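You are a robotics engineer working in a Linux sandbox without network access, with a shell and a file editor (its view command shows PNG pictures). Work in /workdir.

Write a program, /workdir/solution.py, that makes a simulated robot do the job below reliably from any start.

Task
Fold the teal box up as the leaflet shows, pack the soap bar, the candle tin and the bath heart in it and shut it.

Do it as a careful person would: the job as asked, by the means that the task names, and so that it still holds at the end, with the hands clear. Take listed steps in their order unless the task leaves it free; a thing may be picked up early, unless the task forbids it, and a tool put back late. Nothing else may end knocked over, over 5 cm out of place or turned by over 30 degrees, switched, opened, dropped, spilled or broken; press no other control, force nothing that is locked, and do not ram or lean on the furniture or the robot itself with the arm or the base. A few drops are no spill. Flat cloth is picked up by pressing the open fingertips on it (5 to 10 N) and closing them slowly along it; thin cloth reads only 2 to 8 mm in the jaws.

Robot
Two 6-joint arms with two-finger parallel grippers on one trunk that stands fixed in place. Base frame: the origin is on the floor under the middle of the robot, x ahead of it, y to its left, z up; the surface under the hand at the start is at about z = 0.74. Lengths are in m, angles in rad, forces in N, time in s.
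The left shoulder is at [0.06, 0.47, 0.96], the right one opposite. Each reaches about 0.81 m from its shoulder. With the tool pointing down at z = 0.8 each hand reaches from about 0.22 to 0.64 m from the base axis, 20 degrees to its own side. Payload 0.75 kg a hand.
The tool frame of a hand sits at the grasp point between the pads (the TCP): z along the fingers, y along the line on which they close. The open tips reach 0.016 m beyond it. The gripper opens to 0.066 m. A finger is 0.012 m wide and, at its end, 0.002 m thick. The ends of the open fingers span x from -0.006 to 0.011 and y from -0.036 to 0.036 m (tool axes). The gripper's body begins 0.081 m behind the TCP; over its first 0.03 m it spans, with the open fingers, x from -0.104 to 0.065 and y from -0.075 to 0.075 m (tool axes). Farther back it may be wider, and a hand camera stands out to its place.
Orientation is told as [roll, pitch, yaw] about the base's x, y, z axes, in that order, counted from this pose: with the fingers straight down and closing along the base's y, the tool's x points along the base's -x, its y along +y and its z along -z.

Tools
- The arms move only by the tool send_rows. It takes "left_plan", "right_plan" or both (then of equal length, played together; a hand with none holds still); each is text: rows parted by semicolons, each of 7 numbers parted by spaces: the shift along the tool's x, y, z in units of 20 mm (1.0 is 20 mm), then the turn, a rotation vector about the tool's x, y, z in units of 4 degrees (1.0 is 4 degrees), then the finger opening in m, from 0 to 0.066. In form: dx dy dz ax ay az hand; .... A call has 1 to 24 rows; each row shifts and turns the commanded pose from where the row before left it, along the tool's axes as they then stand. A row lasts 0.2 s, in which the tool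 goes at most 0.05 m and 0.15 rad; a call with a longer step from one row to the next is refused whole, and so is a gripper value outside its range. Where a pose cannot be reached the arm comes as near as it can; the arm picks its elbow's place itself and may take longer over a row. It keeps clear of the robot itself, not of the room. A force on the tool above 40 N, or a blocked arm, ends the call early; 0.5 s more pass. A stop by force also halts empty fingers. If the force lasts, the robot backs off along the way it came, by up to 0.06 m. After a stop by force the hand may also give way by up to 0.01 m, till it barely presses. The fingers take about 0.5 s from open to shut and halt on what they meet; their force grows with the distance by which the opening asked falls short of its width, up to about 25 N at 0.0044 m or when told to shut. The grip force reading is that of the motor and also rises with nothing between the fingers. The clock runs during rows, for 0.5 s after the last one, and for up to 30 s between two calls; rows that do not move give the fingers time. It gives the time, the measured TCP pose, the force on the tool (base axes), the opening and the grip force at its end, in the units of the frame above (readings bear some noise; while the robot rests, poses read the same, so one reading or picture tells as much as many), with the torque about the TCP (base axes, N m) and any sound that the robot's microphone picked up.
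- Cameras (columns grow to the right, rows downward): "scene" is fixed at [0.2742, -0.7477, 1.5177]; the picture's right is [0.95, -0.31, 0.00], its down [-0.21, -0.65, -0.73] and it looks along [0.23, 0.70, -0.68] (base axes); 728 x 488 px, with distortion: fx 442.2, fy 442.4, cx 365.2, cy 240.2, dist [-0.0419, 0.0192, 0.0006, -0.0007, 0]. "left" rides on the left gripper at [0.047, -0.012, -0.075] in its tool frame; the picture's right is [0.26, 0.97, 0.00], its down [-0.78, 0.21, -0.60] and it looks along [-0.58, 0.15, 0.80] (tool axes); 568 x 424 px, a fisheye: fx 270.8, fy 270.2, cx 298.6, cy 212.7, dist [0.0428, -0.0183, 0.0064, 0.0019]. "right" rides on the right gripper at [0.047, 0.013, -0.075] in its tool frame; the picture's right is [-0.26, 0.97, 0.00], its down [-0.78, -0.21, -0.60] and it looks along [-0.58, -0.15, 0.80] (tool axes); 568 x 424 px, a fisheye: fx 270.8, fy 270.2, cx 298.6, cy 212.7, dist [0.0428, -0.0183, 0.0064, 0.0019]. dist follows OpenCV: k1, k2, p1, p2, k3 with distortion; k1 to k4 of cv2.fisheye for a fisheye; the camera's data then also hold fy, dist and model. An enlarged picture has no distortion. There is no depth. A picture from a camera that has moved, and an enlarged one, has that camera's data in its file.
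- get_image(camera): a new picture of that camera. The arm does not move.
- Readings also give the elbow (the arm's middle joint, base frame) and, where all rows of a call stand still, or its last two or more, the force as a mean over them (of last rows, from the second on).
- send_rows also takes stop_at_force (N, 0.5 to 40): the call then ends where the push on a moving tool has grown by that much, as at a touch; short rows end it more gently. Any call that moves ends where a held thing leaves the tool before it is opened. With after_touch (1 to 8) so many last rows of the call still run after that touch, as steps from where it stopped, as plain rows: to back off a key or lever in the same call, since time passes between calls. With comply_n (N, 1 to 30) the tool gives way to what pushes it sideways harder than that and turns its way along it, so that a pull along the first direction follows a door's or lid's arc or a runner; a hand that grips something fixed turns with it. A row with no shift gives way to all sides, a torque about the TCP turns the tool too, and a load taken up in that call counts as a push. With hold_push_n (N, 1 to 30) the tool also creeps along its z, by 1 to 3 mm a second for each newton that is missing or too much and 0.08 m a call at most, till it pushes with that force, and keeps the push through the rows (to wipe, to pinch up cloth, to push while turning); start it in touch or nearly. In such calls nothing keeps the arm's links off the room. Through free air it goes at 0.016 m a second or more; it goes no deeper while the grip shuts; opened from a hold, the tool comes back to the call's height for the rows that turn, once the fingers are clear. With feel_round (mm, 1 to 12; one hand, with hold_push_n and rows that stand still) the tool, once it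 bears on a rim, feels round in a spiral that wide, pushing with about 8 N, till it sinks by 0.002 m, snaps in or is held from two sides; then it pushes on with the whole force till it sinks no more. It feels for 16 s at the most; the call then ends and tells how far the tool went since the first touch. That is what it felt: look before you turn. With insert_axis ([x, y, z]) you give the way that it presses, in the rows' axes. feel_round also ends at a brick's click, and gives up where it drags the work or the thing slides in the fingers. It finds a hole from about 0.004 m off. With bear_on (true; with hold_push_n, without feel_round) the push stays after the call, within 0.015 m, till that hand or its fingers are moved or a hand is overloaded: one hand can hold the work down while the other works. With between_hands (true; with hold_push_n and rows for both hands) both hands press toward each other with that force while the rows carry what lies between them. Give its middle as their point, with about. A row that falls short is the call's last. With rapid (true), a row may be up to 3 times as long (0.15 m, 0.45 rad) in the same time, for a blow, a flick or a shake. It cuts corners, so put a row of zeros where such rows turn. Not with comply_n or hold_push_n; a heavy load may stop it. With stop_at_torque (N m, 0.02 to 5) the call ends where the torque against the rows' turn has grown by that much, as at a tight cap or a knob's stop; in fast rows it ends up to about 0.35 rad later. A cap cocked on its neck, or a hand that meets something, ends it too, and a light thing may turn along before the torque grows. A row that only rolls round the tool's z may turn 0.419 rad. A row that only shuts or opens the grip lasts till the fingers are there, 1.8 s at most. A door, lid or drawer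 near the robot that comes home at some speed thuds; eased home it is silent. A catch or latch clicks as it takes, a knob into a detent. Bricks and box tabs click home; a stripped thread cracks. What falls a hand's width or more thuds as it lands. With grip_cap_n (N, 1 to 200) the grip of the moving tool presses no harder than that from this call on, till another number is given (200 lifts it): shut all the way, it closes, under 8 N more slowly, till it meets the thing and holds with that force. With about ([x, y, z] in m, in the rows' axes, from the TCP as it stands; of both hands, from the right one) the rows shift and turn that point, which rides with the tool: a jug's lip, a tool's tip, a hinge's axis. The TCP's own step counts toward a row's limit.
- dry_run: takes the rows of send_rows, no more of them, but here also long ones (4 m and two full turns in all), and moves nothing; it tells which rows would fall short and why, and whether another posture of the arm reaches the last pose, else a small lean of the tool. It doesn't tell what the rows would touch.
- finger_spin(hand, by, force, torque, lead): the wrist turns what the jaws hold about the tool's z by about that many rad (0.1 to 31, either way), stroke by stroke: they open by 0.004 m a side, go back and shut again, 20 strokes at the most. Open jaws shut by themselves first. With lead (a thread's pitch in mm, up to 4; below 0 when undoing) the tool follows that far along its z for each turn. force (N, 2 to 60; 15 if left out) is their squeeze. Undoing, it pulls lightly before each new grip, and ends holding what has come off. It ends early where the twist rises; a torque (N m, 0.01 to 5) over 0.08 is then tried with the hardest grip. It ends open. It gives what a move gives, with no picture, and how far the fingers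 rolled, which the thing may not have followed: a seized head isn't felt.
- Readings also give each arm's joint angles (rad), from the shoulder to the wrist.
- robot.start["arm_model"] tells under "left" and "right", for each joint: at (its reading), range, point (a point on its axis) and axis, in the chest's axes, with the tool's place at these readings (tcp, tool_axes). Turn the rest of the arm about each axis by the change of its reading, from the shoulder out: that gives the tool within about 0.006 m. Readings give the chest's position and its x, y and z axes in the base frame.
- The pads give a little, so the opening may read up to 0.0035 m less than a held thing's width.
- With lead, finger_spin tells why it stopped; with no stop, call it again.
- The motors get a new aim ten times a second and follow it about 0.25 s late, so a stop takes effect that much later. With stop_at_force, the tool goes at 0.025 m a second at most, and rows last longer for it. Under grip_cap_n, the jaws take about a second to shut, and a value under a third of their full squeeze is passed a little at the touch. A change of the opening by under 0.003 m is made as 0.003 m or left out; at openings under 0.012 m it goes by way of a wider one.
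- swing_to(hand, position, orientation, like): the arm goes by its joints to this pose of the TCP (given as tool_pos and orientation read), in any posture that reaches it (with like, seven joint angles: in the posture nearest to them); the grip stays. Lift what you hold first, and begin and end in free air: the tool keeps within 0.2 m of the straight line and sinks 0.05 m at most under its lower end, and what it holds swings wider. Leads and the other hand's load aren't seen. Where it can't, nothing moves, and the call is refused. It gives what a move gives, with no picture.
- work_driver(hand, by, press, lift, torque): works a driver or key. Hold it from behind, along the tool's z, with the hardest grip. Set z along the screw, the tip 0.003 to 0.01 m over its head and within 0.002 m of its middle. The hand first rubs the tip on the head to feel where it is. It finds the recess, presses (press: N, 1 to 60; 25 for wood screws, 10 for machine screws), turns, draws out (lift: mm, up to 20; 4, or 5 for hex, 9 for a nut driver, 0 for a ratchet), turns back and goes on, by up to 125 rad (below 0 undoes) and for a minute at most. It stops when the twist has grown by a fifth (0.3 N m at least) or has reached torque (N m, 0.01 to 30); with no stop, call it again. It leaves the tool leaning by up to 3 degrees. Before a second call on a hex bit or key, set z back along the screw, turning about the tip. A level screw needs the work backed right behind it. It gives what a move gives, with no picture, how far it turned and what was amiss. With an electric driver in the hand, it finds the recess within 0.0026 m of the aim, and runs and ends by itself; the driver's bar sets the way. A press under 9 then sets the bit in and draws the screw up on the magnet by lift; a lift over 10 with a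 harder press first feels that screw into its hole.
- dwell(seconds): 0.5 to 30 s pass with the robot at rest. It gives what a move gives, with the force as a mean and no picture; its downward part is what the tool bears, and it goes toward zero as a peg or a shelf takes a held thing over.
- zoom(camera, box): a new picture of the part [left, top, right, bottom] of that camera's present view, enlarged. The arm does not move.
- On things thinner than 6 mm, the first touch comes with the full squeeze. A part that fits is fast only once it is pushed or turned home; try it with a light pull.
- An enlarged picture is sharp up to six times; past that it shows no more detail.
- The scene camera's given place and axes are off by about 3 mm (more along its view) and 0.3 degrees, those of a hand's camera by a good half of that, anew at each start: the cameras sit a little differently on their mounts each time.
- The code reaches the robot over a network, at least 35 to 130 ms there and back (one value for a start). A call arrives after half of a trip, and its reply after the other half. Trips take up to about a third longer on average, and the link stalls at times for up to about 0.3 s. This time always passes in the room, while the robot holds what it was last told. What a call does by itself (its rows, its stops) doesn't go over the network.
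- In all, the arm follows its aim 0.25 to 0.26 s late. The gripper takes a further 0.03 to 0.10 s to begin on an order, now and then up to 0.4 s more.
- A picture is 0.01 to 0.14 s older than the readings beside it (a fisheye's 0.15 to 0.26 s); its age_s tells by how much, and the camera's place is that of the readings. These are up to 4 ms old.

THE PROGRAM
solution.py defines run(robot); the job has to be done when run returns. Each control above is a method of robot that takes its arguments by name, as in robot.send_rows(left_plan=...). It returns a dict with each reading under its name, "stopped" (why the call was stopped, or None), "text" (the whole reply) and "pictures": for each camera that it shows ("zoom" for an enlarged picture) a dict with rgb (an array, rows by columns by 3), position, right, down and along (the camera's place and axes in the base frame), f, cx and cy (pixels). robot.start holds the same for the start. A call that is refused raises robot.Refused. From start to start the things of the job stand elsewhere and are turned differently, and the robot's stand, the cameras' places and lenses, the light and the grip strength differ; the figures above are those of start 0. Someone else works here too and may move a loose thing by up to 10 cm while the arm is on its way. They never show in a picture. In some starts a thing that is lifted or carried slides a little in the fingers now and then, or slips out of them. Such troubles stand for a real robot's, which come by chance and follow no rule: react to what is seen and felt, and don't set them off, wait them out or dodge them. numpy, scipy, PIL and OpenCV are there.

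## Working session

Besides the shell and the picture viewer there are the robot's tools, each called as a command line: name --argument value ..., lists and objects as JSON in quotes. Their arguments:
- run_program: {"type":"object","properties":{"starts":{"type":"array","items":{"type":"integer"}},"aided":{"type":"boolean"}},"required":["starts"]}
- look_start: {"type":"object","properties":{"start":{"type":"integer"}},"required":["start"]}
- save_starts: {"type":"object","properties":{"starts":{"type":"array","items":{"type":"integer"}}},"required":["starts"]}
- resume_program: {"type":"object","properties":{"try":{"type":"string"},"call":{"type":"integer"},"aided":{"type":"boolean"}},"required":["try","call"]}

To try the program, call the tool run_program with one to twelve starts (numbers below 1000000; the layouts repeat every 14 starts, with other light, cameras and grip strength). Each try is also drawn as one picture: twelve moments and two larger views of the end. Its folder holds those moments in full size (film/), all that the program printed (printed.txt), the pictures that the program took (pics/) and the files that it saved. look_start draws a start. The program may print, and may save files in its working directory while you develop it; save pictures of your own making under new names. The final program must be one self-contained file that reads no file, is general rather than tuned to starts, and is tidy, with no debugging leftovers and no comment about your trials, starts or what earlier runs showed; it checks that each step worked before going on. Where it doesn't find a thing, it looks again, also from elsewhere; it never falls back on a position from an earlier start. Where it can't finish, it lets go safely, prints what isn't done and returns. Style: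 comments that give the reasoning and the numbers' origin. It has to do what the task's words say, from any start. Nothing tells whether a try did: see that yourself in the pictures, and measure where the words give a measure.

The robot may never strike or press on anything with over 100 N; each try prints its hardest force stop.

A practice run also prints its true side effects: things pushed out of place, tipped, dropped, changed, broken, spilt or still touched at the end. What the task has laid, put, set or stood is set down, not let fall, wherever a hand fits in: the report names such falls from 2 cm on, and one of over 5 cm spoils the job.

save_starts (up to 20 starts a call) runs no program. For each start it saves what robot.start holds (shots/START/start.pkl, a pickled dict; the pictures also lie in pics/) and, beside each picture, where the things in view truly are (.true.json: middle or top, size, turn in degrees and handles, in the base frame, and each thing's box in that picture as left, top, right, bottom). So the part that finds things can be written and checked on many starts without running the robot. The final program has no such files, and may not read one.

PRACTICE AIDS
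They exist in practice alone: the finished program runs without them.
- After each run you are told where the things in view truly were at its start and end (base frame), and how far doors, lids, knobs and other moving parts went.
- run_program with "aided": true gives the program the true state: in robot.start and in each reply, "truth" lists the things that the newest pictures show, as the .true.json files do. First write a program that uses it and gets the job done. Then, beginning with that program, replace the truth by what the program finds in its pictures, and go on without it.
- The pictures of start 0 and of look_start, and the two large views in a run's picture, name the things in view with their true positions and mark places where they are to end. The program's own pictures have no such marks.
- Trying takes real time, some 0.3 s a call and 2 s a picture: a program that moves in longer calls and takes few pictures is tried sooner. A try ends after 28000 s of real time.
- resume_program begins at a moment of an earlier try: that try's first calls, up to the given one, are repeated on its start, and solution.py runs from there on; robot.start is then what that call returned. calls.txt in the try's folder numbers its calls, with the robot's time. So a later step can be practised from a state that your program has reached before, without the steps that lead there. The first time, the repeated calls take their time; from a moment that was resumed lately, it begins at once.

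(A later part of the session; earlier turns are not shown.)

```bash
cd /workdir && cat src/cal.py src/plan.py src/dev.py
```

```text
import itertools
from scipy.optimize import least_squares
def flat_outline():
    _,P,O=outline_samples()
    covered=np.zeros(len(P),bool)
    for Q in POLY.values():
        c=(Q[:,:2]*1000).astype(np.float32)
        covered|=[cv2.pointPolygonTest(c,(float(p[0]),float(p[1])),False)>=0 for p in (P+O*0.006)*1000]
    return P[~covered]+[0,0,HALF],O[~covered]
FLAT_P,FLAT_O=flat_outline()
def find_edges(diff,lum,a,nn,rng):
    ss=np.arange(-rng-3,rng+3.1,0.5); D=sample(diff,a[:,None]+nn[:,None]*ss[None,:,None])
    ok=np.isfinite(D).all(1); D=np.nan_to_num(D)
    g=D[:,:-8]-D[:,8:]; k=np.clip(g.argmax(1),2,g.shape[1]-3)
    w=np.take_along_axis(D,k[:,None]+np.arange(-2,11),1); hi,lo=w[:,0],w[:,-1]
    fr=np.clip((w-lo[:,None])/np.maximum(hi-lo,1)[:,None],0,1)
    e=a+nn*(ss[k-2]+0.5*(fr.sum(1)-0.5))[:,None]
    beyond=np.nan_to_num(sample(lum,e[:,None]+nn[:,None]*np.arange(2,10)[None,:,None])).max(1)
    return e,ok&(hi-lo>18)&(beyond>80)&(lo<0.4*hi)
def image_normals(pic,cam,P,T,O):
    a=project(pic,P,cam); t=project(pic,P+T*0.001,cam)-a
    n=np.c_[t[:,1],-t[:,0]]; n/=np.linalg.norm(n,axis=1)[:,None]+1e-12
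    return a,n*np.sign(((project(pic,P+O*0.001,cam)-a)*n).sum(1))[:,None]
def locate_camera(pic,box,search=0.):
    """Camera pose from the flat blank's outline."""
    Rb=expv([0,0,box[2]]); t=np.r_[box[:2],TABLE+HALF]; P=FLAT_P@Rb.T+t; O=FLAT_O@Rb.T; T=np.cross([0,0,1.],O)
    c0,C0=pic['cam']; diff,lum=colour_maps(pic)
    cam=lambda x:(c0+x[:3],expv(x[3:])@C0)
    x=np.zeros(6)
    if search:
        teal=diff/(lum+15)>0.25; sign=cv2.GaussianBlur(teal.astype(np.float32)-((lum>70)&~teal),(0,0),4)
        A=np.vstack([P[::2]-O[::2]*0.008,P[::2]+O[::2]*0.008]); sg=np.repeat([1,-1],len(A)//2)
        grid=[np.r_[0,0,0,r] for r in itertools.product(np.radians(np.arange(-search,search+0.1,1.5)),repeat=3)]
        x=max(grid,key=lambda g:np.nansum(sample(sign,project(pic,A,cam(g)))*sg))
    for rng in (16,10,6,4,3):
        a,nn=image_normals(pic,cam(x),P,T,O); e,ok=find_edges(diff,lum,a,nn,rng)
        if ok.sum()<30: return None
        f=lambda x:np.r_[((project(pic,P[ok],cam(x))-e[ok])*nn[ok]).sum(1),x[:3]/0.02,x[3:]/0.1]
        r=least_squares(f,x,loss='cauchy',f_scale=max(0.5,rng/6)); x=r.x
    good=int((np.abs(r.fun[:-6])<0.6).sum())
    if good<0.85*ok.sum() or good<60: return None
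    c,C=cam(x); B=np.kron(np.eye(2),Rb.T)
    cov=B@np.linalg.inv(r.jac.T@r.jac)@B.T*0.6**2+np.diag([0.0005]*3+[0.0022]*3)**2*(pic['name']!='scene')
    return dict(name=pic['name'],q=pic.get('q'),lens=pic.get('lens'),nominal=cam_of(pic),c=Rb.T@(c-t),C=Rb.T@C,W=np.linalg.cholesky(np.linalg.inv(cov)).T,n=good)
def adjust(rig,sights,box):
    L,R=rig.arm['left'],rig.arm['right']
    sd=np.r_[np.tile(np.r_[np.radians([1.2,.5,.5,3,1.2,2.5]),.0015,.0015,.0025,[.003]*3],2),[.004]*3,[.005]*3]
    def f(x):
        Rb=expv([0,0,x[32]]); t=np.r_[x[30:32],TABLE+HALF]; out=[x[:30]/sd]
        for s in sights:
            if s['name']=='scene': c,C=s['nominal'][0]+x[24:27],expv(x[27:30])@s['nominal'][1]
            else:
                i=12*HANDS.index(s['name']); c,C=hand_camera(rig.arm[s['name']].kin.fk(s['q']+x[i:i+6]),s['lens'],x[i+6:i+12])
            out.append(s['W']@np.r_[Rb.T@(c-t)-s['c'],logv(Rb.T@C@s['C'].T)])
        return np.concatenate(out)
    r=least_squares(f,np.r_[L.off,L.mount,R.off,R.mount,rig.scene,box],loss='soft_l1',f_scale=2.,x_scale=np.r_[sd,.003,.003,.01],max_nfev=15); x=r.x
    L.off,L.mount,R.off,R.mount,rig.scene=x[:30].reshape(5,6).copy()
    return x[30:],np.sqrt((r.fun[30:].reshape(-1,6)**2).mean(1))
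from scipy.spatial.distance import cdist
UP=np.array([0,0,1.]); TIP=0.016; TIP_X=0.0035; OPEN=0.066
def axes(z,n,flip=None):
    """Tool rotation with the fingers along z, closing along +-n; the big camera block (-x) goes on top or to `flip`."""
    z=unit(z); y=unit(n-z*(n@z)); x=np.cross(y,z)
    if (x@(UP if flip is None else flip))>0: x,y=-x,-y
    return np.c_[x,y,z]
def jaws(n,down,lean,flip):
    """Tool rotation closing along n (y = flip*n), the fingers along `down` turned by `lean` degrees about n."""
    y=unit(n)*flip; z=expv(unit(n)*np.radians(lean))@unit(down-y*(y@down))
    return np.c_[np.cross(y,z),y,z]
def at_tip(P,R,w=0.,pad=None):
    """Pose that puts the middle of the finger ends at P; with pad, the end of the finger whose pad faces that way."""
    off=R@[TIP_X,0,TIP]
    if pad is not None: off=off-R[:,1]*np.sign(R[:,1]@pad)*w/2
    return np.asarray(P)-off,R,w
def tip_drop(R,pad=None):
    """How far the finger end's lowest corner lies under the point that at_tip places."""
    return 0.0052*abs(R[2,0])+0.0017*(abs(R[2,1]) if pad is None else max(0,R[2,1]*np.sign(R[:,1]@pad)))
def tip_of(a,pad=None):
    p,R=a.tool(); return p-at_tip(np.zeros(3),R,a.width,pad)[0]
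def pressing(pose,*forces):
    """The pose with the wrench (about the TCP) of forces given as (point, force)."""
    return tuple(pose[:3])+(sum(np.r_[F,np.cross(P-pose[0],F)] for P,F in forces),)
def raised(pose,d): return (pose[0]+(UP*d if np.isscalar(d) else d),)+tuple(pose[1:3])
BODY=np.array([[0,-55,-98,22],[0,-18,-98,22],[0,18,-98,22],[0,55,-98,22],[0,0,-140,44],[0,0,-190,38],[-85,16,-103,30],[-85,-16,-103,30],[-45,0,-112,26],[47,0,-80,18]])/1000
FINGER=np.array([[3,2,8,7],[3,5,-8,11],[2,9,-28,17],[1,13,-54,26]])/1000
def balls(h,path,wide=False):
    P=np.array([x[0] for x in path]); R=np.array([x[1] for x in path]); w=np.array([OPEN if wide else x[2] for x in path])
    q,E,W,D=posture(h,P,R); S=np.tile(np.vstack([FINGER,FINGER*[1,-1,1,1],BODY]),(len(P),1,1))
    S[:,:4,1]+=w[:,None]/2; S[:,4:8,1]-=w[:,None]/2
    C=P[:,None]+np.einsum('nij,nkj->nki',R,S[...,:3]); f=np.array([.17,.34,.5,.7])[None,:,None]
    return q,D,np.concatenate([C,W[:,None]*(1-f)+E[:,None]*f],1),np.r_[S[0,:,3],[0.036]*4]
def gap_to_panels(frames,C,r):
    best=np.full(C.shape[:-1],9.)
    for n,(t,R) in frames.items():
        X=(C-t)@R; lo,hi=POLY[n].min(0),POLY[n].max(0)
        best=np.minimum(best,np.linalg.norm(X-np.clip(X,lo,hi),axis=-1))
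    return (best-r).min()
def stand_gap(h,path):
    _,_,C,r=balls(h,path,True)
    return (np.hypot(np.maximum(C[...,0]-0.175,0),np.maximum(C[...,2]-0.833,0))-r).min()
def strain(h,path,frames=None,other=None,why=False,touch=()):
    """How awkward a path is: 0 with room to spare, 1 and more for each limit that it reaches."""
    q,D,C,r=balls(h,path); q=np.degrees(q); body=slice(8,None)
    s=dict(reach=(0.600-D.max())/0.025,bend=(q[:,4].min()-12)/14,wrist=(121-q[:,4].max())/10,roll=(170-np.abs(q[:,[3,5]]).max())/20,
           jump=(150-np.abs(np.diff(q,axis=0)).max(initial=0))/60,shoulder=(67-q[:,1].max())/8,table=((C[:,body,2]-r[body]).min()-TABLE-0.003)/0.015)
    s['stand']=(stand_gap(h,path)-0.010)/0.02
    if frames: s['box']=(gap_to_panels(frames,C[:,body],r[body])-0.003)/0.015
    standing={n:f for n,f in (frames or {}).items() if f[1][2,2]<0.95 and n not in touch}
    if standing: s['fingers']=(gap_to_panels(standing,C[:,:8],r[:8])+0.001)/0.008
    if other is not None:
        s['hand']=((np.linalg.norm(C[:,:,None,None]-other[0][None,None],axis=-1)-r[:,None,None]-other[1]).min()-0.012)/0.025
    if why: return {k:round(float(v),2) for k,v in s.items() if v<1}
    return sum(max(0,1-v)**2+5*(v<0) for v in s.values())
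def best_of(h,options,frames=None,other=None,tag='',touch=()):
    """options: (dislike, path, what); gives the one that is easiest for the arm."""
    cost=[o[0]+strain(h,o[1],frames,other,touch=touch) for o in options]; o=options[int(np.argmin(cost))]
    log('   plan',tag,h,o[2],'cost %.2f'%min(cost),strain(h,o[1],frames,other,True,touch))
    return o[1],o[2]
def best_pair(h,first,second,frames,tag='',touch=((),())):
    """One option for hand h and one for the other hand that keep clear of each other."""
    kept=[]
    for k,opts,t in ((h,first,touch[0]),(other(h),second,touch[1])):
        cost=np.array([o[0]+strain(k,o[1],frames,touch=t) for o in opts])
        kept.append([(cost[i],opts[i],balls(k,opts[i][1])[2:]) for i in np.argsort(cost)[:60]])
    A,B=kept; CB=np.array([b[2][0].reshape(-1,3) for b in B]); rb=np.tile(B[0][2][1],len(B[0][2][0])); best=(1e9,)
    for c,o,(C,r) in A:
        gap=(cdist(C.reshape(-1,3),CB.reshape(-1,3))-np.tile(r,len(C))[:,None]).min(0).reshape(len(B),-1)-rb
        room=(gap.min(1)-0.012)/0.025; total=c+np.array([b[0] for b in B])+np.maximum(0,1-room)**2+5*(room<0); i=total.argmin()
        if total[i]<best[0]: best=(total[i],o,B[i][1],room[i])
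    log('   plan',tag,h,best[1][2],strain(h,best[1][1],frames,None,True,touch[0]),'|',best[2][2],strain(other(h),best[2][1],frames,None,True,touch[1]),'room %.1f cost %.2f'%(best[3],best[0]))
    return best[1][2],best[2][2]
def other(h): return HANDS[1-HANDS.index(h)]
def heading(h,P): return np.degrees(np.arctan2(P[1]-(0.47 if h=='left' else -0.47),P[0]-0.06))
def pointing(h,P,leans=(0,10,20,30,40,50,58)):
    """Ways to point shut fingers at P: (heading, lean, roll), with how much each is disliked."""
    return [(lean/150+abs(roll)/1000,(round(heading(h,P))+dh,lean,roll)) for lean in leans for dh in ((-40,-20,0,20,40) if lean else (-30,0,30)) for roll in (0,90,-90,160,-160)]
def joint_line(arms,start,goal):
    """Waypoints for both hands from one pair of poses to another, straight in joint space."""
    q={h:posture(h,np.array([start[h][0],goal[h][0]]),np.array([start[h][1],goal[h][1]]))[0] for h in HANDS}
    n=int(max(np.abs(v[1]-v[0]).max() for v in q.values())/0.09)+1; way={}
    for h,(a,b) in q.items():
        still=np.abs(b-a).max()<1e-4
        way[h]=[(goal[h][:2] if still else arms[h].kin.fk(a+(b-a)*k/n))+(start[h][2]+(goal[h][2]-start[h][2])*k/n,) for k in range(1,n)]+[goal[h][:3]]
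    return way
def clearance(way,frames,moving=HANDS):
    """Least room (m) between the hands, and from each hand to the box, the table and the robot's stand."""
    B={h:balls(h,way[h])[2:] for h in HANDS}; (A,ra),(C,rc)=B.values()
    room=[(np.linalg.norm(A[:,:,None]-C[:,None],axis=-1)-ra[:,None]-rc).min()]
    room[0]-=0.012
    for h in moving:
        C,r=B[h]; room+=[gap_to_panels(frames,C,r),(C[...,2]-r).min()-TABLE,stand_gap(h,way[h])-0.008]
    return min(room)
class Box:
    def __init__(s,pose): s.pose=np.array(pose,float); s.ang={}
    def frames(s,**ang): return box_frames(*s.pose,{n:np.radians(v) for n,v in {**s.ang,**ang}.items()})
    def at(s,name,u,v,w=0,**ang):
        t,R=s.frames(**ang)[name]; return t+R@[u,v,w]/1000
    def hinge(s,name,where=0,**ang):
        """A point on the crease, `where` mm along it, and the parent's axes: outward, inner normal, along the crease."""
        par,at,ax,_=PANELS[name]; t,R=s.frames(**ang)[par]
        return t+R@(at+np.abs(ax)*where/1000),R@np.cross(UP,ax),R[:,2],R@np.abs(ax)
    def local(s,P): return expv([0,0,-s.pose[2]])@(P-np.r_[s.pose[:2],TABLE])*1000
import base64, sys, io
np.set_printoptions(precision=1,suppress=True,linewidth=220)
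NAMES={'teal box':'floor','teal box lid':'lid','teal box inner wall':'inner','teal box back wall':'back','teal box front wall':'front','teal box wall top':'top','teal box right side':'sideR','teal box left side':'sideL','teal box right lid wing':'wingR','teal box left lid wing':'wingL','teal box right front ear':'fearR','teal box left front ear':'fearL','teal box right back ear':'bearR','teal box left back ear':'bearL','teal box lid flap':'flap'}
LOG=[]
def log(*a):
    LOG.append(' '.join(str(x) for x in a))
    with open('log.txt','w') as f: f.write('\n'.join(LOG)+'\n')
def angles_of(T): return {NAMES[t['name']]:t['now'] for t in T or [] if 'now' in t and t['name'] in NAMES}
def truth_line(T):
    b=[t for t in T or [] if t['name']=='teal box']
    return (('box %s y%.0f t%s '%(b[0]['centre'],b[0]['yaw'],b[0]['tilt'])) if b else '')+' '.join('%s %.0f'%kv for kv in sorted(angles_of(T).items()) if abs(kv[1])>0.5)
def save_pic(pic,name): cv2.imwrite(name+'.jpg',pic['rgb'][...,::-1],[1,92])
def zoom_at(rig,P,half=0.08,cam='scene',ref=None):
    ref=ref or rig.ref
    a=project(ref,P,rig.camera(ref))[0]; d=np.linalg.norm(np.asarray(P)-rig.camera(ref)[0]); r=max(half*ref['f']/d,41)
    a=np.clip(a,[r*1.5,r],[728-r*1.5,488-r])
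    return rig.picture('scene',[a[0]-r*1.5,a[1]-r,a[0]+r*1.5,a[1]+r])
def checkpoint(name,rig,**k):
    rb=rig.robot; rig.robot=None
    d=dict(rig.__dict__); d['arm']={h:dict(a.__dict__,kin=dict(a.kin.__dict__)) for h,a in rig.arm.items()}
    d['ref']={k:v for k,v in rig.ref.items() if k!='rgb'}
    pickle.dump((d,k),open('cp_%s.pkl'%name,'wb')); rig.robot=rb; log('checkpoint',name,'call',rig.n)
def restore(robot):
    d,k=pickle.loads(base64.b64decode(STATE)); rig=Rig.__new__(Rig); rig.__dict__.update(d); rig.robot=robot; arms={}
    for h,v in d['arm'].items():
        a=Arm.__new__(Arm); a.load=np.zeros(6); a.__dict__.update(v); a.kin=Kin.__new__(Kin); a.kin.__dict__.update(v['kin']); arms[h]=a
    rig.arm=arms
    return rig,k
def truth_box(T):
    T={t['name']:t for t in T}; b=T['teal box']
    return np.r_[b['centre'][:2],np.radians(b['yaw'])]
def calibrate_dev(rig):
    box=truth_box(rig.robot.start['truth']); sights=[]
    rig.ref=rig.picture('scene')
    for k in ('scene','left','right'):
        s=locate_camera(rig.picture(k),box,6 if k!='scene' else 0)
        if s: sights.append(s)
    box,res=adjust(rig,sights,box)
    m=box[:2]+expv([0,0,box[2]])[:2,1]*0.05
    for i,(dx,dy,z,head,lean,roll) in enumerate([(-.04,.15,.9,40,10,0),(-.04,.15,.84,80,30,-50),(0,.13,.83,30,30,50),(-.06,.16,.84,60,5,-70),(-.02,.14,.82,70,20,70),(-.03,.14,.86,50,25,0)]):
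        rig.move(speed=0.15,rest=1,**{h:[([m[0]+dx,m[1]+s*dy,z],aim(-s*head,lean,s*roll))] for h,s in zip(HANDS,(1,-1))})
        for h in HANDS:
            s=locate_camera(rig.picture(h),box,3 if i<2 else 0)
            if s: sights.append(s)
        box,res=adjust(rig,sights,box)
    log('box',box[:2]*1000,np.degrees(box[2]),'res',res,[s['n'] for s in sights])
    for h,a in rig.arm.items(): log(h,'off',np.degrees(a.off),'mount',a.mount[:3]*1000,np.degrees(a.mount[3:]),'bias',np.degrees(a.bias))
    return box
def hand_zoom(rig,h,P=None,half=0.05):
    return rig.picture(h)
GAUGE=np.array([-0.0026,-0.0008])
FAKE=False
def note(job,tag,h,pad=None,*names):
    r=job.rig.call('dwell',seconds=0.5); a=job.arm[h]; A=angles_of(r['truth'])
    log('%-7s'%tag,'#%d'%job.rig.n,h[0],job.box.local(tip_of(a,pad)).round().astype(int),'F',a.force.round().astype(int),'w %.1f sq %.0f'%(a.width*1000,a.squeeze),*['%s %s'%(n,A.get(n)) for n in names])
def snap(job,P=None,half=0.17,name=None):
    save_pic(zoom_at(job.rig,job.box.at('floor',0,0,30) if P is None else P,half),name or 'p%03d'%job.rig.n)
def sense(job,**guess):
    old=dict(job.box.ang); job.box.ang.update(guess)
    if FAKE: return
    T=peek(job,tag='look'); job.things={**getattr(job,'things',{}),**{t['name']:t for t in T}}; job.box.ang.update(angles_of(T)); N={NAMES[t['name']]:t for t in T if t['name'] in NAMES}
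    F=job.box.frames(); mid=lambda n:(POLY[n].min(0)+POLY[n].max(0))/2
    names=[n for n in N if not n.startswith('wing')]
    A=np.array([job.box.local(F[n][0]+F[n][1]@mid(n))[:2]/1000 for n in names]); Bt=np.array([N[n]['centre'][:2] for n in names])+GAUGE
    a,b=A-A.mean(0),Bt-Bt.mean(0); yaw=np.arctan2((a[:,0]*b[:,1]-a[:,1]*b[:,0]).sum(),(a*b).sum())
    job.box.pose=np.r_[Bt.mean(0)-expv([0,0,yaw])[:2,:2]@A.mean(0),yaw]
    log('sense',job.box.pose[:2]*1000,'%.1f'%np.degrees(yaw),*['%s %.0f'%(n,v) for n,v in job.box.ang.items() if abs(v-old.get(n,0))>1.5])
def resume(robot):
    rig,k=restore(robot); box=Box(k['box']); box.ang=k.get('ang',{}); return Job(rig,box)
def keep(job,name): checkpoint(name,job.rig,box=job.box.pose,ang=dict(job.box.ang))
def peek(job,*hands,tag='peek'):
    if FAKE: return
    T={}
    for h in hands or HANDS:
        pic=job.rig.picture(h); T.update({t['name']:t for t in job.rig.truth})
        pickle.dump(dict(pic,rgb=cv2.imencode('.png',pic['rgb'])[1],truth=job.rig.truth,box=job.box.pose,ang=dict(job.box.ang),arms={k:a.tool()+(a.width,) for k,a in job.arm.items()}),open('v%04d_%s_%s.pkl'%(job.rig.n,tag,h[0]),'wb'))
    return list(T.values())
```

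```bash
cd /workdir && cat src/ops.py
```

```text
LENGTH=dict(side=50.3,wing=42.3,flap=42.,top=54.7,fear=58.5,bear=57.7,front=51.1,back=51.1,lid=173.)
LEANS=range(-45,46,5)
RADIUS=([30,180],[0.022,0.036]); PUSH=([20,60,90,120,150,180],[0,6,13,13,8,6])
def length(name): return LENGTH[name.rstrip('LR')]/1000
class Job:
    def __init__(s,rig,box): s.rig=rig; s.box=box; s.arm=rig.arm
    def here(s,h): return s.arm[h].target()+(s.arm[h].grip,)
    def balls(s,h,path=None): return balls(h,path or [s.here(h)])[2:]
    def lift(s,height=0.07,hands=HANDS):
        up={h:[raised(s.here(h),max(0,TABLE+height+TIP-s.here(h)[0][2]))] for h in hands}
        up={h:p for h,p in up.items() if p[0][0][2]>s.here(h)[0][2]+0.003}
        if up: s.rig.move(speed=0.15,learn=False,**up)
    def travel(s,**goals):
        now={h:s.here(h) for h in HANDS}; end={**now,**goals}; home={h:s.home(h) for h in HANDS}
        high=lambda p:raised(p,max(0,TABLE+0.13-p[0][2]))
        routes=[[end]]+[[{**now,h:end[h]},end] for h in goals if len(goals)>1]
        routes+=[[{**now,**{h:high(now[h]) for h in goals}},{**now,**{h:high(end[h]) for h in goals}},end]]
        free=[h for h in HANDS if not s.arm[h].load.any()]
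        routes+=[[{**now,h:home[h]},{**end,h:home[h]},end] for h in free]+[[{**now,**{h:home[h] for h in free}},end]]
        frames=s.box.frames(); best=None
        for route in routes:
            legs=[]; at=now
            for stop in route:
                legs.append(joint_line(s.arm,at,stop)); at=stop
            room=min(clearance(leg,frames,free) for leg in legs)
            if best is None or room>best[0]+0.002: best=(room,legs)
            if room>=min(0.004,clearance({h:[end[h]] for h in HANDS},frames,free)-0.001,clearance({h:[now[h]] for h in HANDS},frames,free)-0.001): break
        if best[0]<0 or len(best[1])>1: log('   travel',len(best[1]),'legs room %.0f'%(best[0]*1000))
        for leg in best[1]:
            moving={h:p for h,p in leg.items() if np.linalg.norm(p[-1][0]-s.here(h)[0])+np.linalg.norm(p[-1][1]-s.here(h)[1])+abs(p[-1][2]-s.here(h)[2])>0.001}
            if moving: s.rig.move(speed=0.22,turn=0.7,**moving)
    def home(s,h):
        k=1 if h=='left' else -1
        return np.array([0.36,0.21 if h=='left' else -0.28,1.0]),aim(-80*k,5),OPEN
    def park(s,*hands):
        s.lift(0.09,hands); s.travel(**{h:s.home(h) for h in hands})
    def hold_pose(s,spot,way,force=22):
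        R=aim(*way); Q=s.box.at(*spot,1.5)+UP*tip_drop(R)
        return pressing(at_tip(Q,R),(Q,-UP*force))
    def hold_options(s,h,spots):
        return [(c+0.1*k,[s.hold_pose(spot,way)],(spot,way)) for k,spot in enumerate(spots) for c,way in pointing(h,s.box.at(*spot))]
    def slide(s,goal,spots,force=8):
        h='left'; start=s.box.pose.copy(); turn=(goal[2]-start[2]+np.pi)%(2*np.pi)-np.pi; delta=np.r_[goal[:2]-start[:2],turn]
        def at(f,pick,force):
            s.box.pose=start+f*delta; p=s.hold_pose(*pick,force); s.box.pose=start; return p
        opts={k:[(c,[at(f,pick,0) for f in (0,1)],pick) for c,_,pick in s.hold_options(k,spots[k])] for k in HANDS}
        pick=dict(zip(HANDS,best_pair('left',opts['left'],opts['right'],s.box.frames(),'slide')))
        s.travel(**{k:raised(at(0,pick[k],0),0.07) for k in HANDS})
        s.rig.move(**{k:[raised(at(0,pick[k],0),0.003)] for k in HANDS}); s.rig.move(**{k:[at(0,pick[k],force)] for k in HANDS})
        s.rig.move(speed=0.05,rest=1,**{k:[at(f,pick[k],force) for f in np.linspace(0.25,1,4)] for k in HANDS})
        for k in HANDS: note(s,'slid',k)
        s.let_up(*HANDS); s.box.pose=start+delta
    def pry(s,h,name,wheres,roll=36,cap=12,press=28):
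        L=length(name); span=min(L+0.011,0.060); gape=min(OPEN,span+0.008)
        def G(o,out,lean,flip,a,z,w,wc=None,fi=0,fo=0):
            a=np.radians(a-3.0); n=-out*np.cos(a)-UP*np.sin(a); R=jaws(n,-UP,lean,flip)
            P=o+out*(L-span)+UP*(HALF+z+tip_drop(R,-n)); p=at_tip(P,R,w,-n)
            return pressing((p[0],R,w if wc is None else wc),(P,-UP*fi),(P-n*w,-UP*fo))
        opts=[]
        for k,where in enumerate(wheres):
            o,out,_,_=s.box.hinge(name,where); o[2]=TABLE+HALF
            opts+=[(abs(b)/20+0.1*k,[G(o,out,b,f,a,0,gape) for a in (0,roll/2,roll)],(where,b,f)) for b in LEANS for f in (1,-1)]
        _,(where,b,f)=best_of(h,opts,s.box.frames(),s.balls(other(h)),'pry '+name,(name,'inner'))
        o,out,_,_=s.box.hinge(name,where); o[2]=TABLE+HALF; g=lambda *a,**k:G(o,out,b,f,*a,**k); a=s.arm[h]; mv=lambda p,**k:s.rig.move(**{h:p},**k)
        s.travel(**{h:g(0,0.07,gape)}); peek(s,h); mv([g(0,0.006,gape)]); mv([g(0,0.003,gape)]); mv([g(0,0.002,gape)])
        mv([g(0,0,gape,fi=press-5,fo=3)],speed=0.02)
        mv([g(0,0,span,span-0.008,fi=press-5,fo=3)],cap=cap,rest=4)
        w=a.width; mv([g(x,0,w-0.002*x/roll,span-0.008,fi=press) for x in np.linspace(3,roll,8)],turn=0.25); note(s,'rolled',h,-out,name)
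        held=a.squeeze>4
        w=a.width; mv([g(roll,0,w,span-0.008,fi=8),g(roll,0.002,w+0.003,fi=3),g(roll,0.02,gape),g(roll,0.07,gape)],speed=0.2,learn=False)
        return held
    def let_up(s,*hands):
        s.rig.move(speed=0.2,learn=False,**{h:[raised(s.arm[h].tool()+(s.arm[h].grip,),0.08)] for h in hands})
    def brace_pose(s,side,v,b,f,w=0.003,shift=0.,force=22):
        o,out,_,_=s.box.hinge(side,v); R=jaws(out,-UP,b,f); Q=o+out*shift+UP*(HALF+tip_drop(R))
        return pressing(at_tip(Q,R,w),(Q,-UP*force))
    def ear(s,h,name,top=165):
        side='side'+name[-1]; sg=1 if name[-1]=='R' else -1; end=1 if name[0]=='b' else -1; g=other(h)
        o,out,up,along=s.box.hinge(name,**{side:90}); o=o+UP*0.020
        def arc(way,angles,force=6):
            R=aim(*way); path=[]
            for t in np.radians(angles):
                P=o+0.042*(out*np.cos(t)+up*np.sin(t)); push=(up*np.cos(t)-out*np.sin(t))*force*np.clip(t/1.2,0,1)
                path.append(pressing((P-R[:,0]*TIP_X,R,0.),(P,push)))
            return path
        a0=s.box.ang.get(name,0)-35; opts=[(c,arc(way,(a0,a0+50,30,90,150)),way) for c,way in pointing(h,o,(0,10,20,30))]
        braces=[(abs(b)/80+k*0.15,[s.brace_pose(side,-end*v,b,f,0.034)],(-end*v,b,f)) for k,v in enumerate((10,30,50)) for b in LEANS for f in (1,-1)]
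        way,pick=best_pair(h,opts,braces,s.box.frames(),'ear '+name,((name,side),(side,)))
        path=arc(way,np.linspace(a0,top-16,14)); wide=s.brace_pose(side,*pick,0.034,0.,0)
        s.travel(**{h:raised(path[0],0.04),g:raised(wide,0.075)}); peek(s)
        s.rig.move(**{h:[path[0]],g:[raised(wide,0.004)]})
        s.rig.move(rest=2,cap=15,**{g:[raised(s.brace_pose(side,*pick,0.0),0.003)]})
        s.rig.move(**{g:[s.brace_pose(side,*pick,0.0)]}); note(s,'braced',g,None,side)
        s.rig.move(speed=0.07,rest=2,**{h:path}); note(s,'round',h,None,name,side)
        back=[x[:3] for x in arc(way,(top-40,95,60))]
        s.rig.move(speed=0.12,learn=False,**{h:back+[raised(back[-1],0.05)]})
        s.rig.move(learn=False,cap=200,**{g:[raised(wide,0.004)]}); s.let_up(g)
    def sweep_path(s,name,where,b,f,angles,w=OPEN):
        o,out,up,_=s.box.hinge(name,where); L=length(name); R=jaws(out,-up,b,f); path=[]
        for th in angles:
            t=np.radians(th); d=out*np.cos(t)+up*np.sin(t); back=out*np.sin(t)-up*np.cos(t)
            if th<90:
                E=o+d*L+back*HALF; P=E-up*min(0.013-0.004*th/90,E[2]-TABLE-0.002-tip_drop(R))
            else: P=o+d*(L-0.009)+back*HALF+up*tip_drop(R)*np.sin(t-np.pi/2)
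            path.append(pressing(at_tip(P,R,w,-out),(P,-back*(np.interp(th,[110,142,158],[5,11,20]) if 'side' in name else 5))))
        return path
    def sweep(s,h,name,wheres,spots,top=140):
        a0=s.box.ang.get(name,0); angles=np.r_[np.arange(a0,top-5,12),top]; out=s.box.hinge(name)[1]; g=other(h)
        opts=[(abs(b)/60+0.1*k,s.sweep_path(name,where,b,f,[a0-10,70,110,top]),(where,b,f)) for k,where in enumerate(wheres) for b in LEANS for f in (1,-1)]
        pick,held=best_pair(h,opts,s.hold_options(g,spots),s.box.frames(**{name:90}),'sweep '+name,((name,),()))
        path=s.sweep_path(name,*pick,angles); first=raised(path[0],out*0.008); hold=s.hold_pose(*held)
        s.travel(**{h:raised(first,0.06),g:raised(hold,0.07)}); peek(s)
        s.rig.move(**{h:[first],g:[raised(hold,0.003)]}); s.rig.move(**{h:[first],g:[hold]})
        s.rig.move(speed=0.06,rest=2,**{h:path}); note(s,'swept',h,-out,name)
        if 'side' in name:
            o=s.box.hinge(name)[0]
            while top<160:
                d=tip_of(s.arm[h],-out)-o; got=np.degrees(np.arctan2(d[2],d@out))
                if got>148 or np.linalg.norm(s.arm[h].force)>28: break
                top+=3; s.rig.move(speed=0.03,rest=1,**{h:s.sweep_path(name,*pick,[top])})
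        if 'side' in name: s.rig.call('dwell',seconds=4); note(s,'set %d'%top,h,-out,name)
        back=[x[:3] for x in s.sweep_path(name,*pick,[top-20,120,100,80])]
        s.rig.move(learn=False,**{h:back+[raised(back[-1],out*0.012),raised(back[-1],out*0.012+UP*0.04)]})
        s.let_up(g)
    def raise_path(s,where,b,f,points):
        o,out,up,_=s.box.hinge('front',where); lam=np.radians(35); n=-out*np.cos(lam)+up*np.sin(lam); R=jaws(n,-up,0,f); path=[]
        for d,z,force in points:
            P=o+out*d/1000+up*(z/1000-HALF+tip_drop(R,n))
            path.append(pressing(at_tip(P,R,OPEN,n),(P,-out*force)))
        return path
    def roll_path(s,where,b,f,angles):
        o,out,up,_=s.box.hinge('front',where); path=[]
        for al in angles:
            a=np.radians(max(al,20)); lam=np.radians(np.interp(al,[60,90,120,150],[52,35,15,0])); r=np.interp(al,*RADIUS)
            e=-out*np.sin(a)+up*np.cos(a); m=out*np.cos(a)+up*np.sin(a); n=-out*np.cos(lam)+up*np.sin(lam)
            A=o+up*0.0511+0.0067*(-out*np.sin(a/2)+up*np.cos(a/2))+r*e+HALF*m
            if al<20: A=A+(out*0.085-up*0.022)*(20-al)/20
            w=0.044 if al<=60 else ((o-A)@out+HALF)/np.cos(lam); R=jaws(n,-up,b*np.clip((al-75)/75,0,1),f); p=at_tip(A,R,w,-n)
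            push=np.interp(al,*PUSH)
            path.append(pressing((p[0],R,w-np.interp(al,[100,150],[0,0.003])),(A,-up*push-out*5*(al>0))))
        return path
    def across(s,ridge,way,force=0):
        R=aim(*way); ahead=unit(R[:,2]*[1,1,0])
        return pressing(at_tip(ridge+ahead*0.011,R),(ridge,-UP*force))
    def front(s,h):
        plough=[(119,1,0),(101,1,2),(97,12,3),(89,24,4),(45,27,6),(20,36,8),(1.5,42,9)]
        g=other(h); out=s.box.hinge('front')[1]; chain=('front','top','inner','fearL','fearR'); done=s.box.frames(front=90,top=90,inner=90)
        near=1 if s.box.frames()['floor'][1][0,0]<0 else -1; head=np.degrees(np.arctan2(out[1],out[0]))
        whole=lambda *pick:s.raise_path(*pick,plough[::2])+s.roll_path(*pick,[0,60,120,180])
        opts=[(abs(b)/100+strain(h,whole(45*near,b,f),done,touch=chain),s.roll_path(45*near,b,f,[180]),(45*near,b,f)) for b in range(-30,31,5) for f in (1,-1)]
        tops=[(abs(dh)/100+(58-lean)/50,[s.across(s.box.at('floor',-u*near,-86,55),(head+dh,lean,0))],(-u*near,(head+dh,lean,0))) for u in (45,65) for dh in (-30,-15,0,15,30) for lean in (50,58)]
        pick,(u,way)=best_pair(h,opts,tops,done,'front',(chain,chain+('sideL','sideR')))
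        _,held=best_of(g,s.hold_options(g,[('floor',45*near,v) for v in (40,55,20)]),done,s.balls(h,whole(*pick)),'hold')
        path=s.raise_path(*pick,plough); first=path[0][:3]; hold=s.hold_pose(*held)
        s.travel(**{h:raised(first,0.06),g:raised(hold,0.07)}); peek(s)
        s.rig.move(**{h:[first],g:[raised(hold,0.003)]}); s.rig.move(**{h:[first],g:[hold]})
        s.rig.move(speed=0.08,rest=1,**{h:path}); note(s,'raised',h,-out,'front','top','inner')
        back=[x[:3] for x in s.raise_path(*pick,[(25,40,0),(60,50,0),(100,75,0),(140,75,0)])]
        path=s.roll_path(*pick,[0,20,40,60,75,90,105,120,135,150,165,180])
        s.rig.move(learn=False,**{h:back+[raised(path[0],out*0.01+UP*0.03),path[0][:3]]}); note(s,'ready',h,out,'front','top','inner')
        N=('front','top','inner'); heard=s.rig.clicks; s.rig.call('dwell',seconds=0.5)
        for part in (path[1:4],path[4:6],path[6:8],path[8:10]):
            s.rig.move(speed=0.05,cap=200,**{h:part}); note(s,'roll',h,out,*N)
        p=path[-1]; down=lambda w,F,d=0:pressing((p[0]-out*d-UP*0.003,p[1],w),(p[0],-UP*F))
        s.rig.move(rest=1,**{h:[down(0.026,5,0.008)]}); note(s,'low',h,out,*N)
        for _ in range(2):
            s.rig.move(rest=4,cap=200,**{h:[down(0.,2)]}); note(s,'pinch',h,out,*N)
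            s.rig.move(rest=3,**{h:[down(0.,20)]}); note(s,'drag',h,out,*N)
            s.rig.move(rest=3,cap=8,**{h:[down(0.,10)]}); note(s,'ease',h,out,*N)
            s.rig.move(rest=3,**{h:[down(0.,4)]}); note(s,'light',h,out,*N)
            if s.rig.clicks>heard: break
        s.box.ang.update(front=90,top=80,inner=100)
        if s.rig.clicks==heard:
            s.let_up(g)
            o=s.box.hinge('front',pick[0])[0]; ridge=s.box.at('floor',u,-88,55)+out*((tip_of(s.arm[h])-o)@out+0.0033)
            s.travel(**{g:raised(s.across(ridge,way),UP*0.025-out*0.05)}); s.rig.move(**{g:[raised(s.across(ridge,way),UP*0.012-out*0.02)]}); s.rig.move(**{g:[raised(s.across(ridge,way),0.008)]})
            for F in (8,16,25):
                s.rig.move(rest=2,**{g:[s.across(ridge,way,F)]}); note(s,'press %d'%F,g,None,*N)
                if s.rig.clicks>heard: break
        s.rig.move(rest=3,cap=200,**{h:[(p[0],p[1],0.04)]}); note(s,'open',h,out,*N)
        s.let_up(h); s.let_up(g)
    def flap_path(s,b,f,totals,w):
        path=[]
        for t in totals:
            ang=dict(back=0.65*t,lid=0.35*t); R=s.box.frames(**ang)['flap'][1]
            path.append(at_tip(s.box.at('flap',0,337,**ang),jaws(R[:,2],-R[:,1],b,f),w))
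        return path
    def lift_lid(s,h,top=60):
        g=other(h); opts=[(abs(b)/60,s.flap_path(b,f,(0,top/2,top),0.03),(b,f)) for b in LEANS for f in (1,-1)]
        pick,held=best_pair(h,opts,s.hold_options(g,[('floor',0,v) for v in (20,0,-20)]),s.box.frames(),'lift lid',(('flap',),()))
        first=s.flap_path(*pick,[0],0.03)[0]; hold=s.hold_pose(*held)
        s.travel(**{h:raised(first,-first[1][:,2]*0.05),g:raised(hold,0.08)}); peek(s)
        s.rig.move(**{h:[first],g:[raised(hold,0.003)]}); s.rig.move(**{h:[first],g:[hold]})
        s.rig.move(rest=4,cap=12,**{h:s.flap_path(*pick,[0],0.)}); note(s,'pinch',h,None,'flap')
        s.rig.move(rest=2,learn=False,**{h:s.flap_path(*pick,np.linspace(5,top,8),0.)}); note(s,'lifted',h,None,'flap','lid','back')
        s.rig.move(learn=False,**{h:s.flap_path(*pick,np.linspace(top-8,20,5),0.)})
        last=s.flap_path(*pick,[20],0.04)[0]
        s.rig.move(rest=2,cap=200,learn=False,**{h:[last]}); note(s,'let go',h,None,'flap','lid','back')
        s.rig.move(learn=False,**{h:[raised(last,-last[1][:,2]*0.05)]}); s.let_up(g)
    def lid_path(s,head,roll,totals,force=2,v=298):
        path=[]
        for t in totals:
            back=np.interp(t,[0,55,110],[0,36,90]); ang=dict(back=back,lid=t-back); n=s.box.frames(**ang)['lid'][1][:,2]
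            R=aim(head,np.interp(t,[110,180],[58,40]),roll); P=s.box.at('lid',0,v,-1.5,**ang)-n*0.0052*abs(n@R[:,0])
            path.append(pressing(at_tip(P,R),(P,n*force)))
        return path
    def push_lid(s,h,top,v=298,rolls=(0,90,-90)):
        g=other(h); B=s.box; N=('back','lid','flap'); fwd=B.hinge('front')[1]; head=np.degrees(np.arctan2(fwd[1],fwd[0])); t0=B.ang['back']+B.ang['lid']
        opts=[(abs(dh)/100,s.lid_path(head+dh,roll,[t0-5,60,110,top],v=v),(head+dh,roll)) for dh in (-30,-15,0,15,30) for roll in rolls]
        ridge=B.at('floor',0,-88,54)
        tops=[(abs(dh)/100+(58-lean)/50,[s.across(ridge,(head+180+dh,lean,roll))],(head+180+dh,lean,roll)) for dh in (-30,-15,0,15,30) for lean in (50,58) for roll in (0,45,-45,90,-90)]
        _,pick=best_of(h,opts,None,None,'lid')
        _,way=best_of(g,tops,B.frames(back=90,lid=62),None,'clamp',('front','top','inner')); hold=s.across(ridge,way,18)
        first=s.lid_path(*pick,[t0-5],v=v)[0][:3]; away=raised(first,-fwd*0.06)
        s.travel(**{h:raised(away,UP*0.06 if t0<30 else UP*0),g:raised(hold,0.06)}); peek(s)
        s.rig.move(**{h:[away],g:[raised(hold,0.006)]}); s.rig.move(**{h:[first],g:[hold]}); note(s,'under',h,None,*N)
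        s.rig.move(**{h:s.lid_path(*pick,np.linspace(t0,top,12),v=v)}); note(s,'lid %d'%top,h,None,*N)
        return pick,hold,fwd
    def raise_back(s,h):
        pick,hold,fwd=s.push_lid(h,112); s.rig.call('dwell',seconds=4)
        last=s.lid_path(*pick,np.linspace(105,45,7),0); s.rig.move(learn=False,**{h:last+[raised(last[-1],-fwd*0.05)]}); s.let_up(other(h))
    def straddle(s,f,lid,flap,d,w=0.052):
        ang=dict(back=90,lid=lid,flap=flap); F=s.box.frames(**ang); e=-F['lid'][1][:,1]
        B=s.box.at('flap',0,315.6+d,-1.5,**ang); Q=s.box.at('lid',0,315.6,-1.5,**ang); perp=Q-B-e*((Q-B)@e)
        n=unit(perp+e*np.sqrt(w*w-perp@perp))
        return pressing(at_tip(B,jaws(n,-UP,0,f),w,n),(B,F['flap'][1][:,2]*3*(flap>80)))
    def shut(s,h):
        g=other(h); B=s.box; N=('back','lid','flap','wingL','wingR')
        pick,hold,fwd=s.push_lid(h,150,205,(90,-90)); a0=B.ang['flap']; B.ang.update(back=90,lid=60)
        s.rig.move(learn=False,**{g:[raised(hold,0.012),raised(hold,UP*0.04+fwd*0.07)]}); note(s,'alone',h,None,*N)
        steps=[(62,a0-25,33,0.062),(68,a0-10,33,0.056),(70,a0,33),(70,85,33),(71,106,32),(75,106,28),(80,104,22)]
        _,f=best_of(g,[(0,[s.straddle(f,*x) for x in steps],f) for f in (1,-1)],B.frames(),None,'tuck',tuple(PANELS)); path=[s.straddle(f,*x) for x in steps]; log(strain(g,path[:1],B.frames(),s.balls(h),True,tuple(PANELS)))
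        s.travel(**{g:raised(path[0],UP*0.035)}); peek(s); keep(s,'j')
        s.tuck(h,pick,path,fwd)
    def tuck(s,h,pick,path,fwd):
        g=other(h); B=s.box; N=('back','lid','flap','wingL','wingR')
        s.rig.move(speed=0.05,**{g:path[:1]}); note(s,'astride',g,None,*N)
        R=aim(pick[0],50,pick[1]); P=B.at('back',0,130,-1.5)-fwd*0.0052*abs(fwd@R[:,0]); stop=pressing(at_tip(P,R),(P,fwd*2))
        s.rig.move(learn=False,**{h:[raised(s.here(h),UP*0.015-fwd*0.02),raised(stop,UP*0.045-fwd*0.03),raised(stop,-fwd*0.015)]})
        s.rig.move(speed=0.04,rest=1,**{h:[stop]}); note(s,'backed',h,None,*N)
        for part in (path[1:3],path[3:5],path[5:6],path[6:]):
            s.rig.move(speed=0.04,rest=1,**{g:part}); note(s,'tuck',g,None,*N)
        R=jaws(-fwd,-UP,0,np.sign(path[0][1][:,1]@-fwd)); P=B.at('floor',0,-87,53); flat=lambda z,F:pressing(at_tip(P+UP*z,R,0.052,-fwd),(P-fwd*0.052,-UP*F))
        s.rig.move(speed=0.04,rest=1,**{g:[flat(0.005,4)]}); note(s,'level',g,None,*N)
        s.rig.move(speed=0.04,rest=1,**{g:[flat(0,15)]}); s.rig.call('dwell',seconds=4); note(s,'pressed',g,None,*N)
        s.let_up(g); note(s,'free',g,None,*N); s.rig.move(learn=False,**{h:[raised(stop,-fwd*0.03)]}); note(s,'free',h,None,*N)
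    def carry(s,h,P,closings,width,spot,across):
        B=s.box; Q=B.at('floor',*spot,1.5) if across is not None else spot; opts=[]
        for n in closings:
            n1=n if across is None else B.frames()['floor'][1][:,across]
            for b in range(-25,26,5):
                for f in (1,-1):
                    for k in (1,-1):
                        R,S=jaws(n,-UP,b,f),jaws(n1*k,-UP,b,f); z=UP*(0.004+tip_drop(R))
                        opts.append((abs(b)/60,[at_tip(P+z,R,OPEN),at_tip(Q+z,S,width+0.008)],(np.round(n,2),b,f,k)))
        (take,put),_=best_of(h,opts,B.frames(),s.balls(other(h)),'carry'); a=s.arm[h]; mv=lambda p,**k:s.rig.move(**{h:p},**k)
        s.travel(**{h:raised(take,0.09)}); peek(s,h); mv([raised(take,0.035)]); mv([take]); shut=lambda p:(p[0],p[1],0.)
        mv([shut(take)],cap=12,rest=5,learn=False); note(s,'gripped',h)
        mv([raised(shut(take),0.075)],learn=False); s.travel(**{h:raised(shut(put),0.075)}); peek(s,h)
        mv([raised(shut(put),0.01)]); mv([raised(shut(put),0.001)],speed=0.03,learn=False); note(s,'down',h)
        mv([put[:2]+(a.width+0.008,)],rest=2,cap=200,learn=False); s.let_up(h)
```

```bash
cd /workdir && cat exp/h1.py; echo -----; cat exp/h2.py; echo ----; cat fake.py; echo ----; cat L; cat sheet.py; cat lib.py; ls exp
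```

```text
def run(robot):
    j=resume(robot); B=j.box
    def look(**k): j.park('left','right'); sense(j,**k)
    look()
    def fold(name,wp,ws,spots,top,rest):
        for i in range(3):
            ok=j.pry('right',name,wp); look(**{name:15})
            if ok: break
        j.sweep('right',name,ws,spots,top=top); look(**rest)
    spots=dict(left=[('floor',0,-30),('floor',0,-60)],right=[('lid',0,200)])
    j.slide(np.array([0.345,0.015,np.pi]),spots); look()
    fold('sideL',[60,40,75],[20,40],[('floor',45,-20),('floor',45,-50)],142,dict(sideL=93,fearL=-40,bearL=-40))
    j.slide(np.array([0.39,0.015,np.pi]),spots); look()
    fold('sideR',[20,50,75],[20,40],[('floor',-45,-20),('floor',-45,-50)],142,dict(sideR=93,fearR=-40,bearR=-40))
    keep(j,'b')
    for h,n in (('right','bearL'),('right','bearR'),('left','fearL'),('left','fearR')):
        j.ear(h,n); look(**{n:90})
        if B.ang[n]<60: return
    keep(j,'c')
    for i in range(3):
        ok=j.pry('left','top',[0],roll=44); look(inner=13)
        if ok: break
    j.front('left'); look(front=90,top=90,inner=90)
    keep(j,'d')
    fold('wingR',[10,30],[0],[('lid',-40,160),('lid',0,160),('back',0,120)],172,dict(wingR=94))
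    fold('wingL',[10,30],[0],[('lid',40,160),('lid',0,160),('back',0,120)],172,dict(wingL=94))
    keep(j,'e')
    fold('flap',[0,30,-30],[0],[('lid',0,160),('back',0,120)],127,dict(flap=67))
    keep(j,'f')
    j.lift_lid('right'); look(back=13,lid=5)
    j.raise_back('right'); look(back=50,lid=7)
    keep(j,'g')
    for h,name,width,spot,across in (('left','soap bar',0.05,(-33,22),1),('right','candle tin',0.052,(42,22),1),('left','bath heart',0.045,(0,-42),0)):
        t=getattr(j,'things',{}).get(name) or {'soap bar':dict(centre=[.295,.259],yaw=101),'candle tin':dict(centre=[.528,-.404],yaw=0),'bath heart':dict(centre=[.546,.358],yaw=119)}[name]
        way=[90] if 'soap' in name else range(0,180,30) if 'tin' in name else [0]
        j.carry(h,np.r_[t['centre'][:2]+GAUGE,TABLE],[expv([0,0,np.radians(t['yaw']+a)])[:,0] for a in way],width,spot,across); look()
    keep(j,'h')
    j.shut('right'); look()
-----
def run(robot):
    j=resume(robot); B=j.box
    def look(**k): j.park('left','right'); sense(j,**k)
    look()
    def fold(name,wp,ws,spots,top,rest):
        for i in range(3):
            ok=j.pry('right',name,wp); look(**{name:15})
            if ok: break
        j.sweep('right',name,ws,spots,top=top); look(**rest)
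    t=getattr(j,'things',{}).get('soap bar') or dict(centre=[.295,.259],yaw=101)
    j.carry('left',np.r_[t['centre'][:2]+GAUGE,TABLE],[expv([0,0,np.radians(t['yaw']+90)])[:,0]],0.05,np.array([0.38,0.42,TABLE]),None); look()
    for i in range(3):
        ok=j.pry('left','top',[0],roll=44); look(inner=13)
        if ok: break
    j.front('left'); look(front=90,top=90,inner=90)
    keep(j,'d')
    fold('wingR',[10,30],[0],[('lid',-40,160),('lid',0,160),('back',0,120)],172,dict(wingR=94))
    fold('wingL',[10,30],[0],[('lid',40,160),('lid',0,160),('back',0,120)],172,dict(wingL=94))
    keep(j,'e')
    fold('flap',[0,30,-30],[0],[('lid',0,160),('back',0,120)],127,dict(flap=67))
    keep(j,'f')
    j.lift_lid('right'); look(back=13,lid=5)
    j.raise_back('right'); look(back=50,lid=7)
    keep(j,'g')
    for h,name,width,spot,across in (('left','soap bar',0.05,(-33,22),1),('right','candle tin',0.052,(42,22),1),('left','bath heart',0.045,(0,-42),0)):
        t=getattr(j,'things',{}).get(name) or {'soap bar':dict(centre=[.295,.259],yaw=101),'candle tin':dict(centre=[.528,-.404],yaw=0),'bath heart':dict(centre=[.546,.358],yaw=119)}[name]
        way=[90] if 'soap' in name else range(0,180,30) if 'tin' in name else [0]
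        j.carry(h,np.r_[t['centre'][:2]+GAUGE,TABLE],[expv([0,0,np.radians(t['yaw']+a)])[:,0] for a in way],width,spot,across); look()
    keep(j,'h')
    j.shut('right'); look()
----
"""Kinematic stand-in for the robot: catches planning errors before a real run."""
import sys,os,runpy,pickle,base64,numpy as np,tempfile
G=runpy.run_path('solution.py'); S=G['run'].__globals__
start=pickle.load(open('shots/4/start.pkl','rb'))
class Fake:
    class Refused(Exception): pass
    def __init__(s):
        s.start=dict(start,truth=[]); s.t=0; s.w={}; s.cmd={}; s.q={}; s.kin={}; s.sag={}; s.low={}
        d=pickle.loads(base64.b64decode(S['STATE']))[0] if 'STATE' in S else None
        for h in S['HANDS']:
            k=s.kin[h]=S['Kin'](start,h)
            if d: a=d['arm'][h]; k.__dict__.update(a['kin']); s.cmd[h]=a['cmd']; s.q[h]=a['qc'].copy(); s.w[h]=a['grip']; s.sag[h]=a['bias'].copy()
            else: s.cmd[h]=S['pose_of'](start,h); s.q[h]=k.q0.copy(); s.w[h]=0.066; s.sag[h]=np.zeros(6)
            s.low[h]=999
    def reply(s):
        r=dict(time=s.t,text='',stopped=None,truth=[])
        for h,k in s.kin.items():
            q=s.q[h]-s.sag[h]; p,R=k.fk(q)
            r.update({h+'_tool_pos':p,h+'_orientation':S['R2rpy'](R),h+'_joint angles':np.insert(q,2,0),h+'_gripper_width':s.w[h],h+'_contact_force':np.zeros(3),h+'_ft_torque':np.zeros(3),h+'_gripper_force':5.})
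        return r
    def send_rows(s,**k):
        for h in s.kin:
            if h+'_plan' not in k: continue
            rows=np.array([[float(x) for x in r.split()] for r in k[h+'_plan'].split(';')]); assert len(rows)<=24
            for r in rows:
                p,R=s.cmd[h]; s.cmd[h]=(p+R@r[:3]*0.02,R@S['expv'](np.radians(r[3:6]*4))); s.w[h]=r[6]
                q,e=s.kin[h].ik(s.cmd[h],s.q[h])
                if e>0.002: print('SHORT',h,s.cmd[h][0]*1000,e)
                if np.abs(q-s.q[h]).max()>0.5: print('FAST',h,s.cmd[h][0]*1000,np.degrees(q-s.q[h]))
                s.q[h]=q; s.low[h]=min(s.low[h],abs(np.degrees(q[4])))
        s.t+=0.2*len(rows)+0.5; return s.reply()
    def dwell(s,seconds): s.t+=seconds; return s.reply()
    def get_image(s,camera): return dict(s.reply(),pictures={camera:start['pictures'][camera]})
    def zoom(s,camera,box): return dict(s.reply(),pictures={'zoom':start['pictures'][camera]})
os.chdir(tempfile.mkdtemp()); f=Fake(); S['FAKE']=True; G['run'](f); print('fake ok: %.0f s, least wrist bend'%f.t,{h:round(v) for h,v in f.low.items()})
if len(sys.argv)>1: print(open('log.txt').read())
----
#!/bin/bash
cd /workdir; cat $(ls -d runs/* | tail -1)/log.txt | cut -c1-${1:-230}
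import sys,glob,cv2,numpy as np
d=sys.argv[1] if sys.argv[1]!='-' else sorted(glob.glob('runs/*'))[-1]
fs=sum([sorted(glob.glob(d+'/'+p)) for p in sys.argv[4:]],[]); c=int(sys.argv[2]); w=int(sys.argv[3]); h=int(w*0.67)
W=np.zeros((h*((len(fs)+c-1)//c),w*c,3),np.uint8)
for i,f in enumerate(fs):
    im=cv2.imread(f); k=min(w/im.shape[1],h/im.shape[0]); im=cv2.resize(im,None,fx=k,fy=k,interpolation=cv2.INTER_AREA)[:h,:w]
    im=(255*(im/255.)**0.7).astype(np.uint8)
    cv2.putText(im,f.split('/')[-1][:-4],(3,16),0,0.55,(0,0,255),2); W[i//c*h:i//c*h+im.shape[0],i%c*w:i%c*w+im.shape[1]]=im
cv2.imwrite('pics/s.png',W)
exec(''.join(open('/workdir/src/%s.py'%p).read() for p in ('base','kin','vis','rig','cal','track','plan','ops','dev') if __import__('os').path.exists('/workdir/src/%s.py'%p)))
def log(*a): print(*a)
e1.py
e2.py
e3.py
e3b.py
e4.py
e5.py
e6.py
e7.py
e8.py
e9.py
f1.py
f2.py
f3.py
f4.py
f5.py
f6.py
f7.py
f8.py
g1.py
g2.py
g3.py
g4.py
g5.py
g6.py
h1.py
h2.py
```

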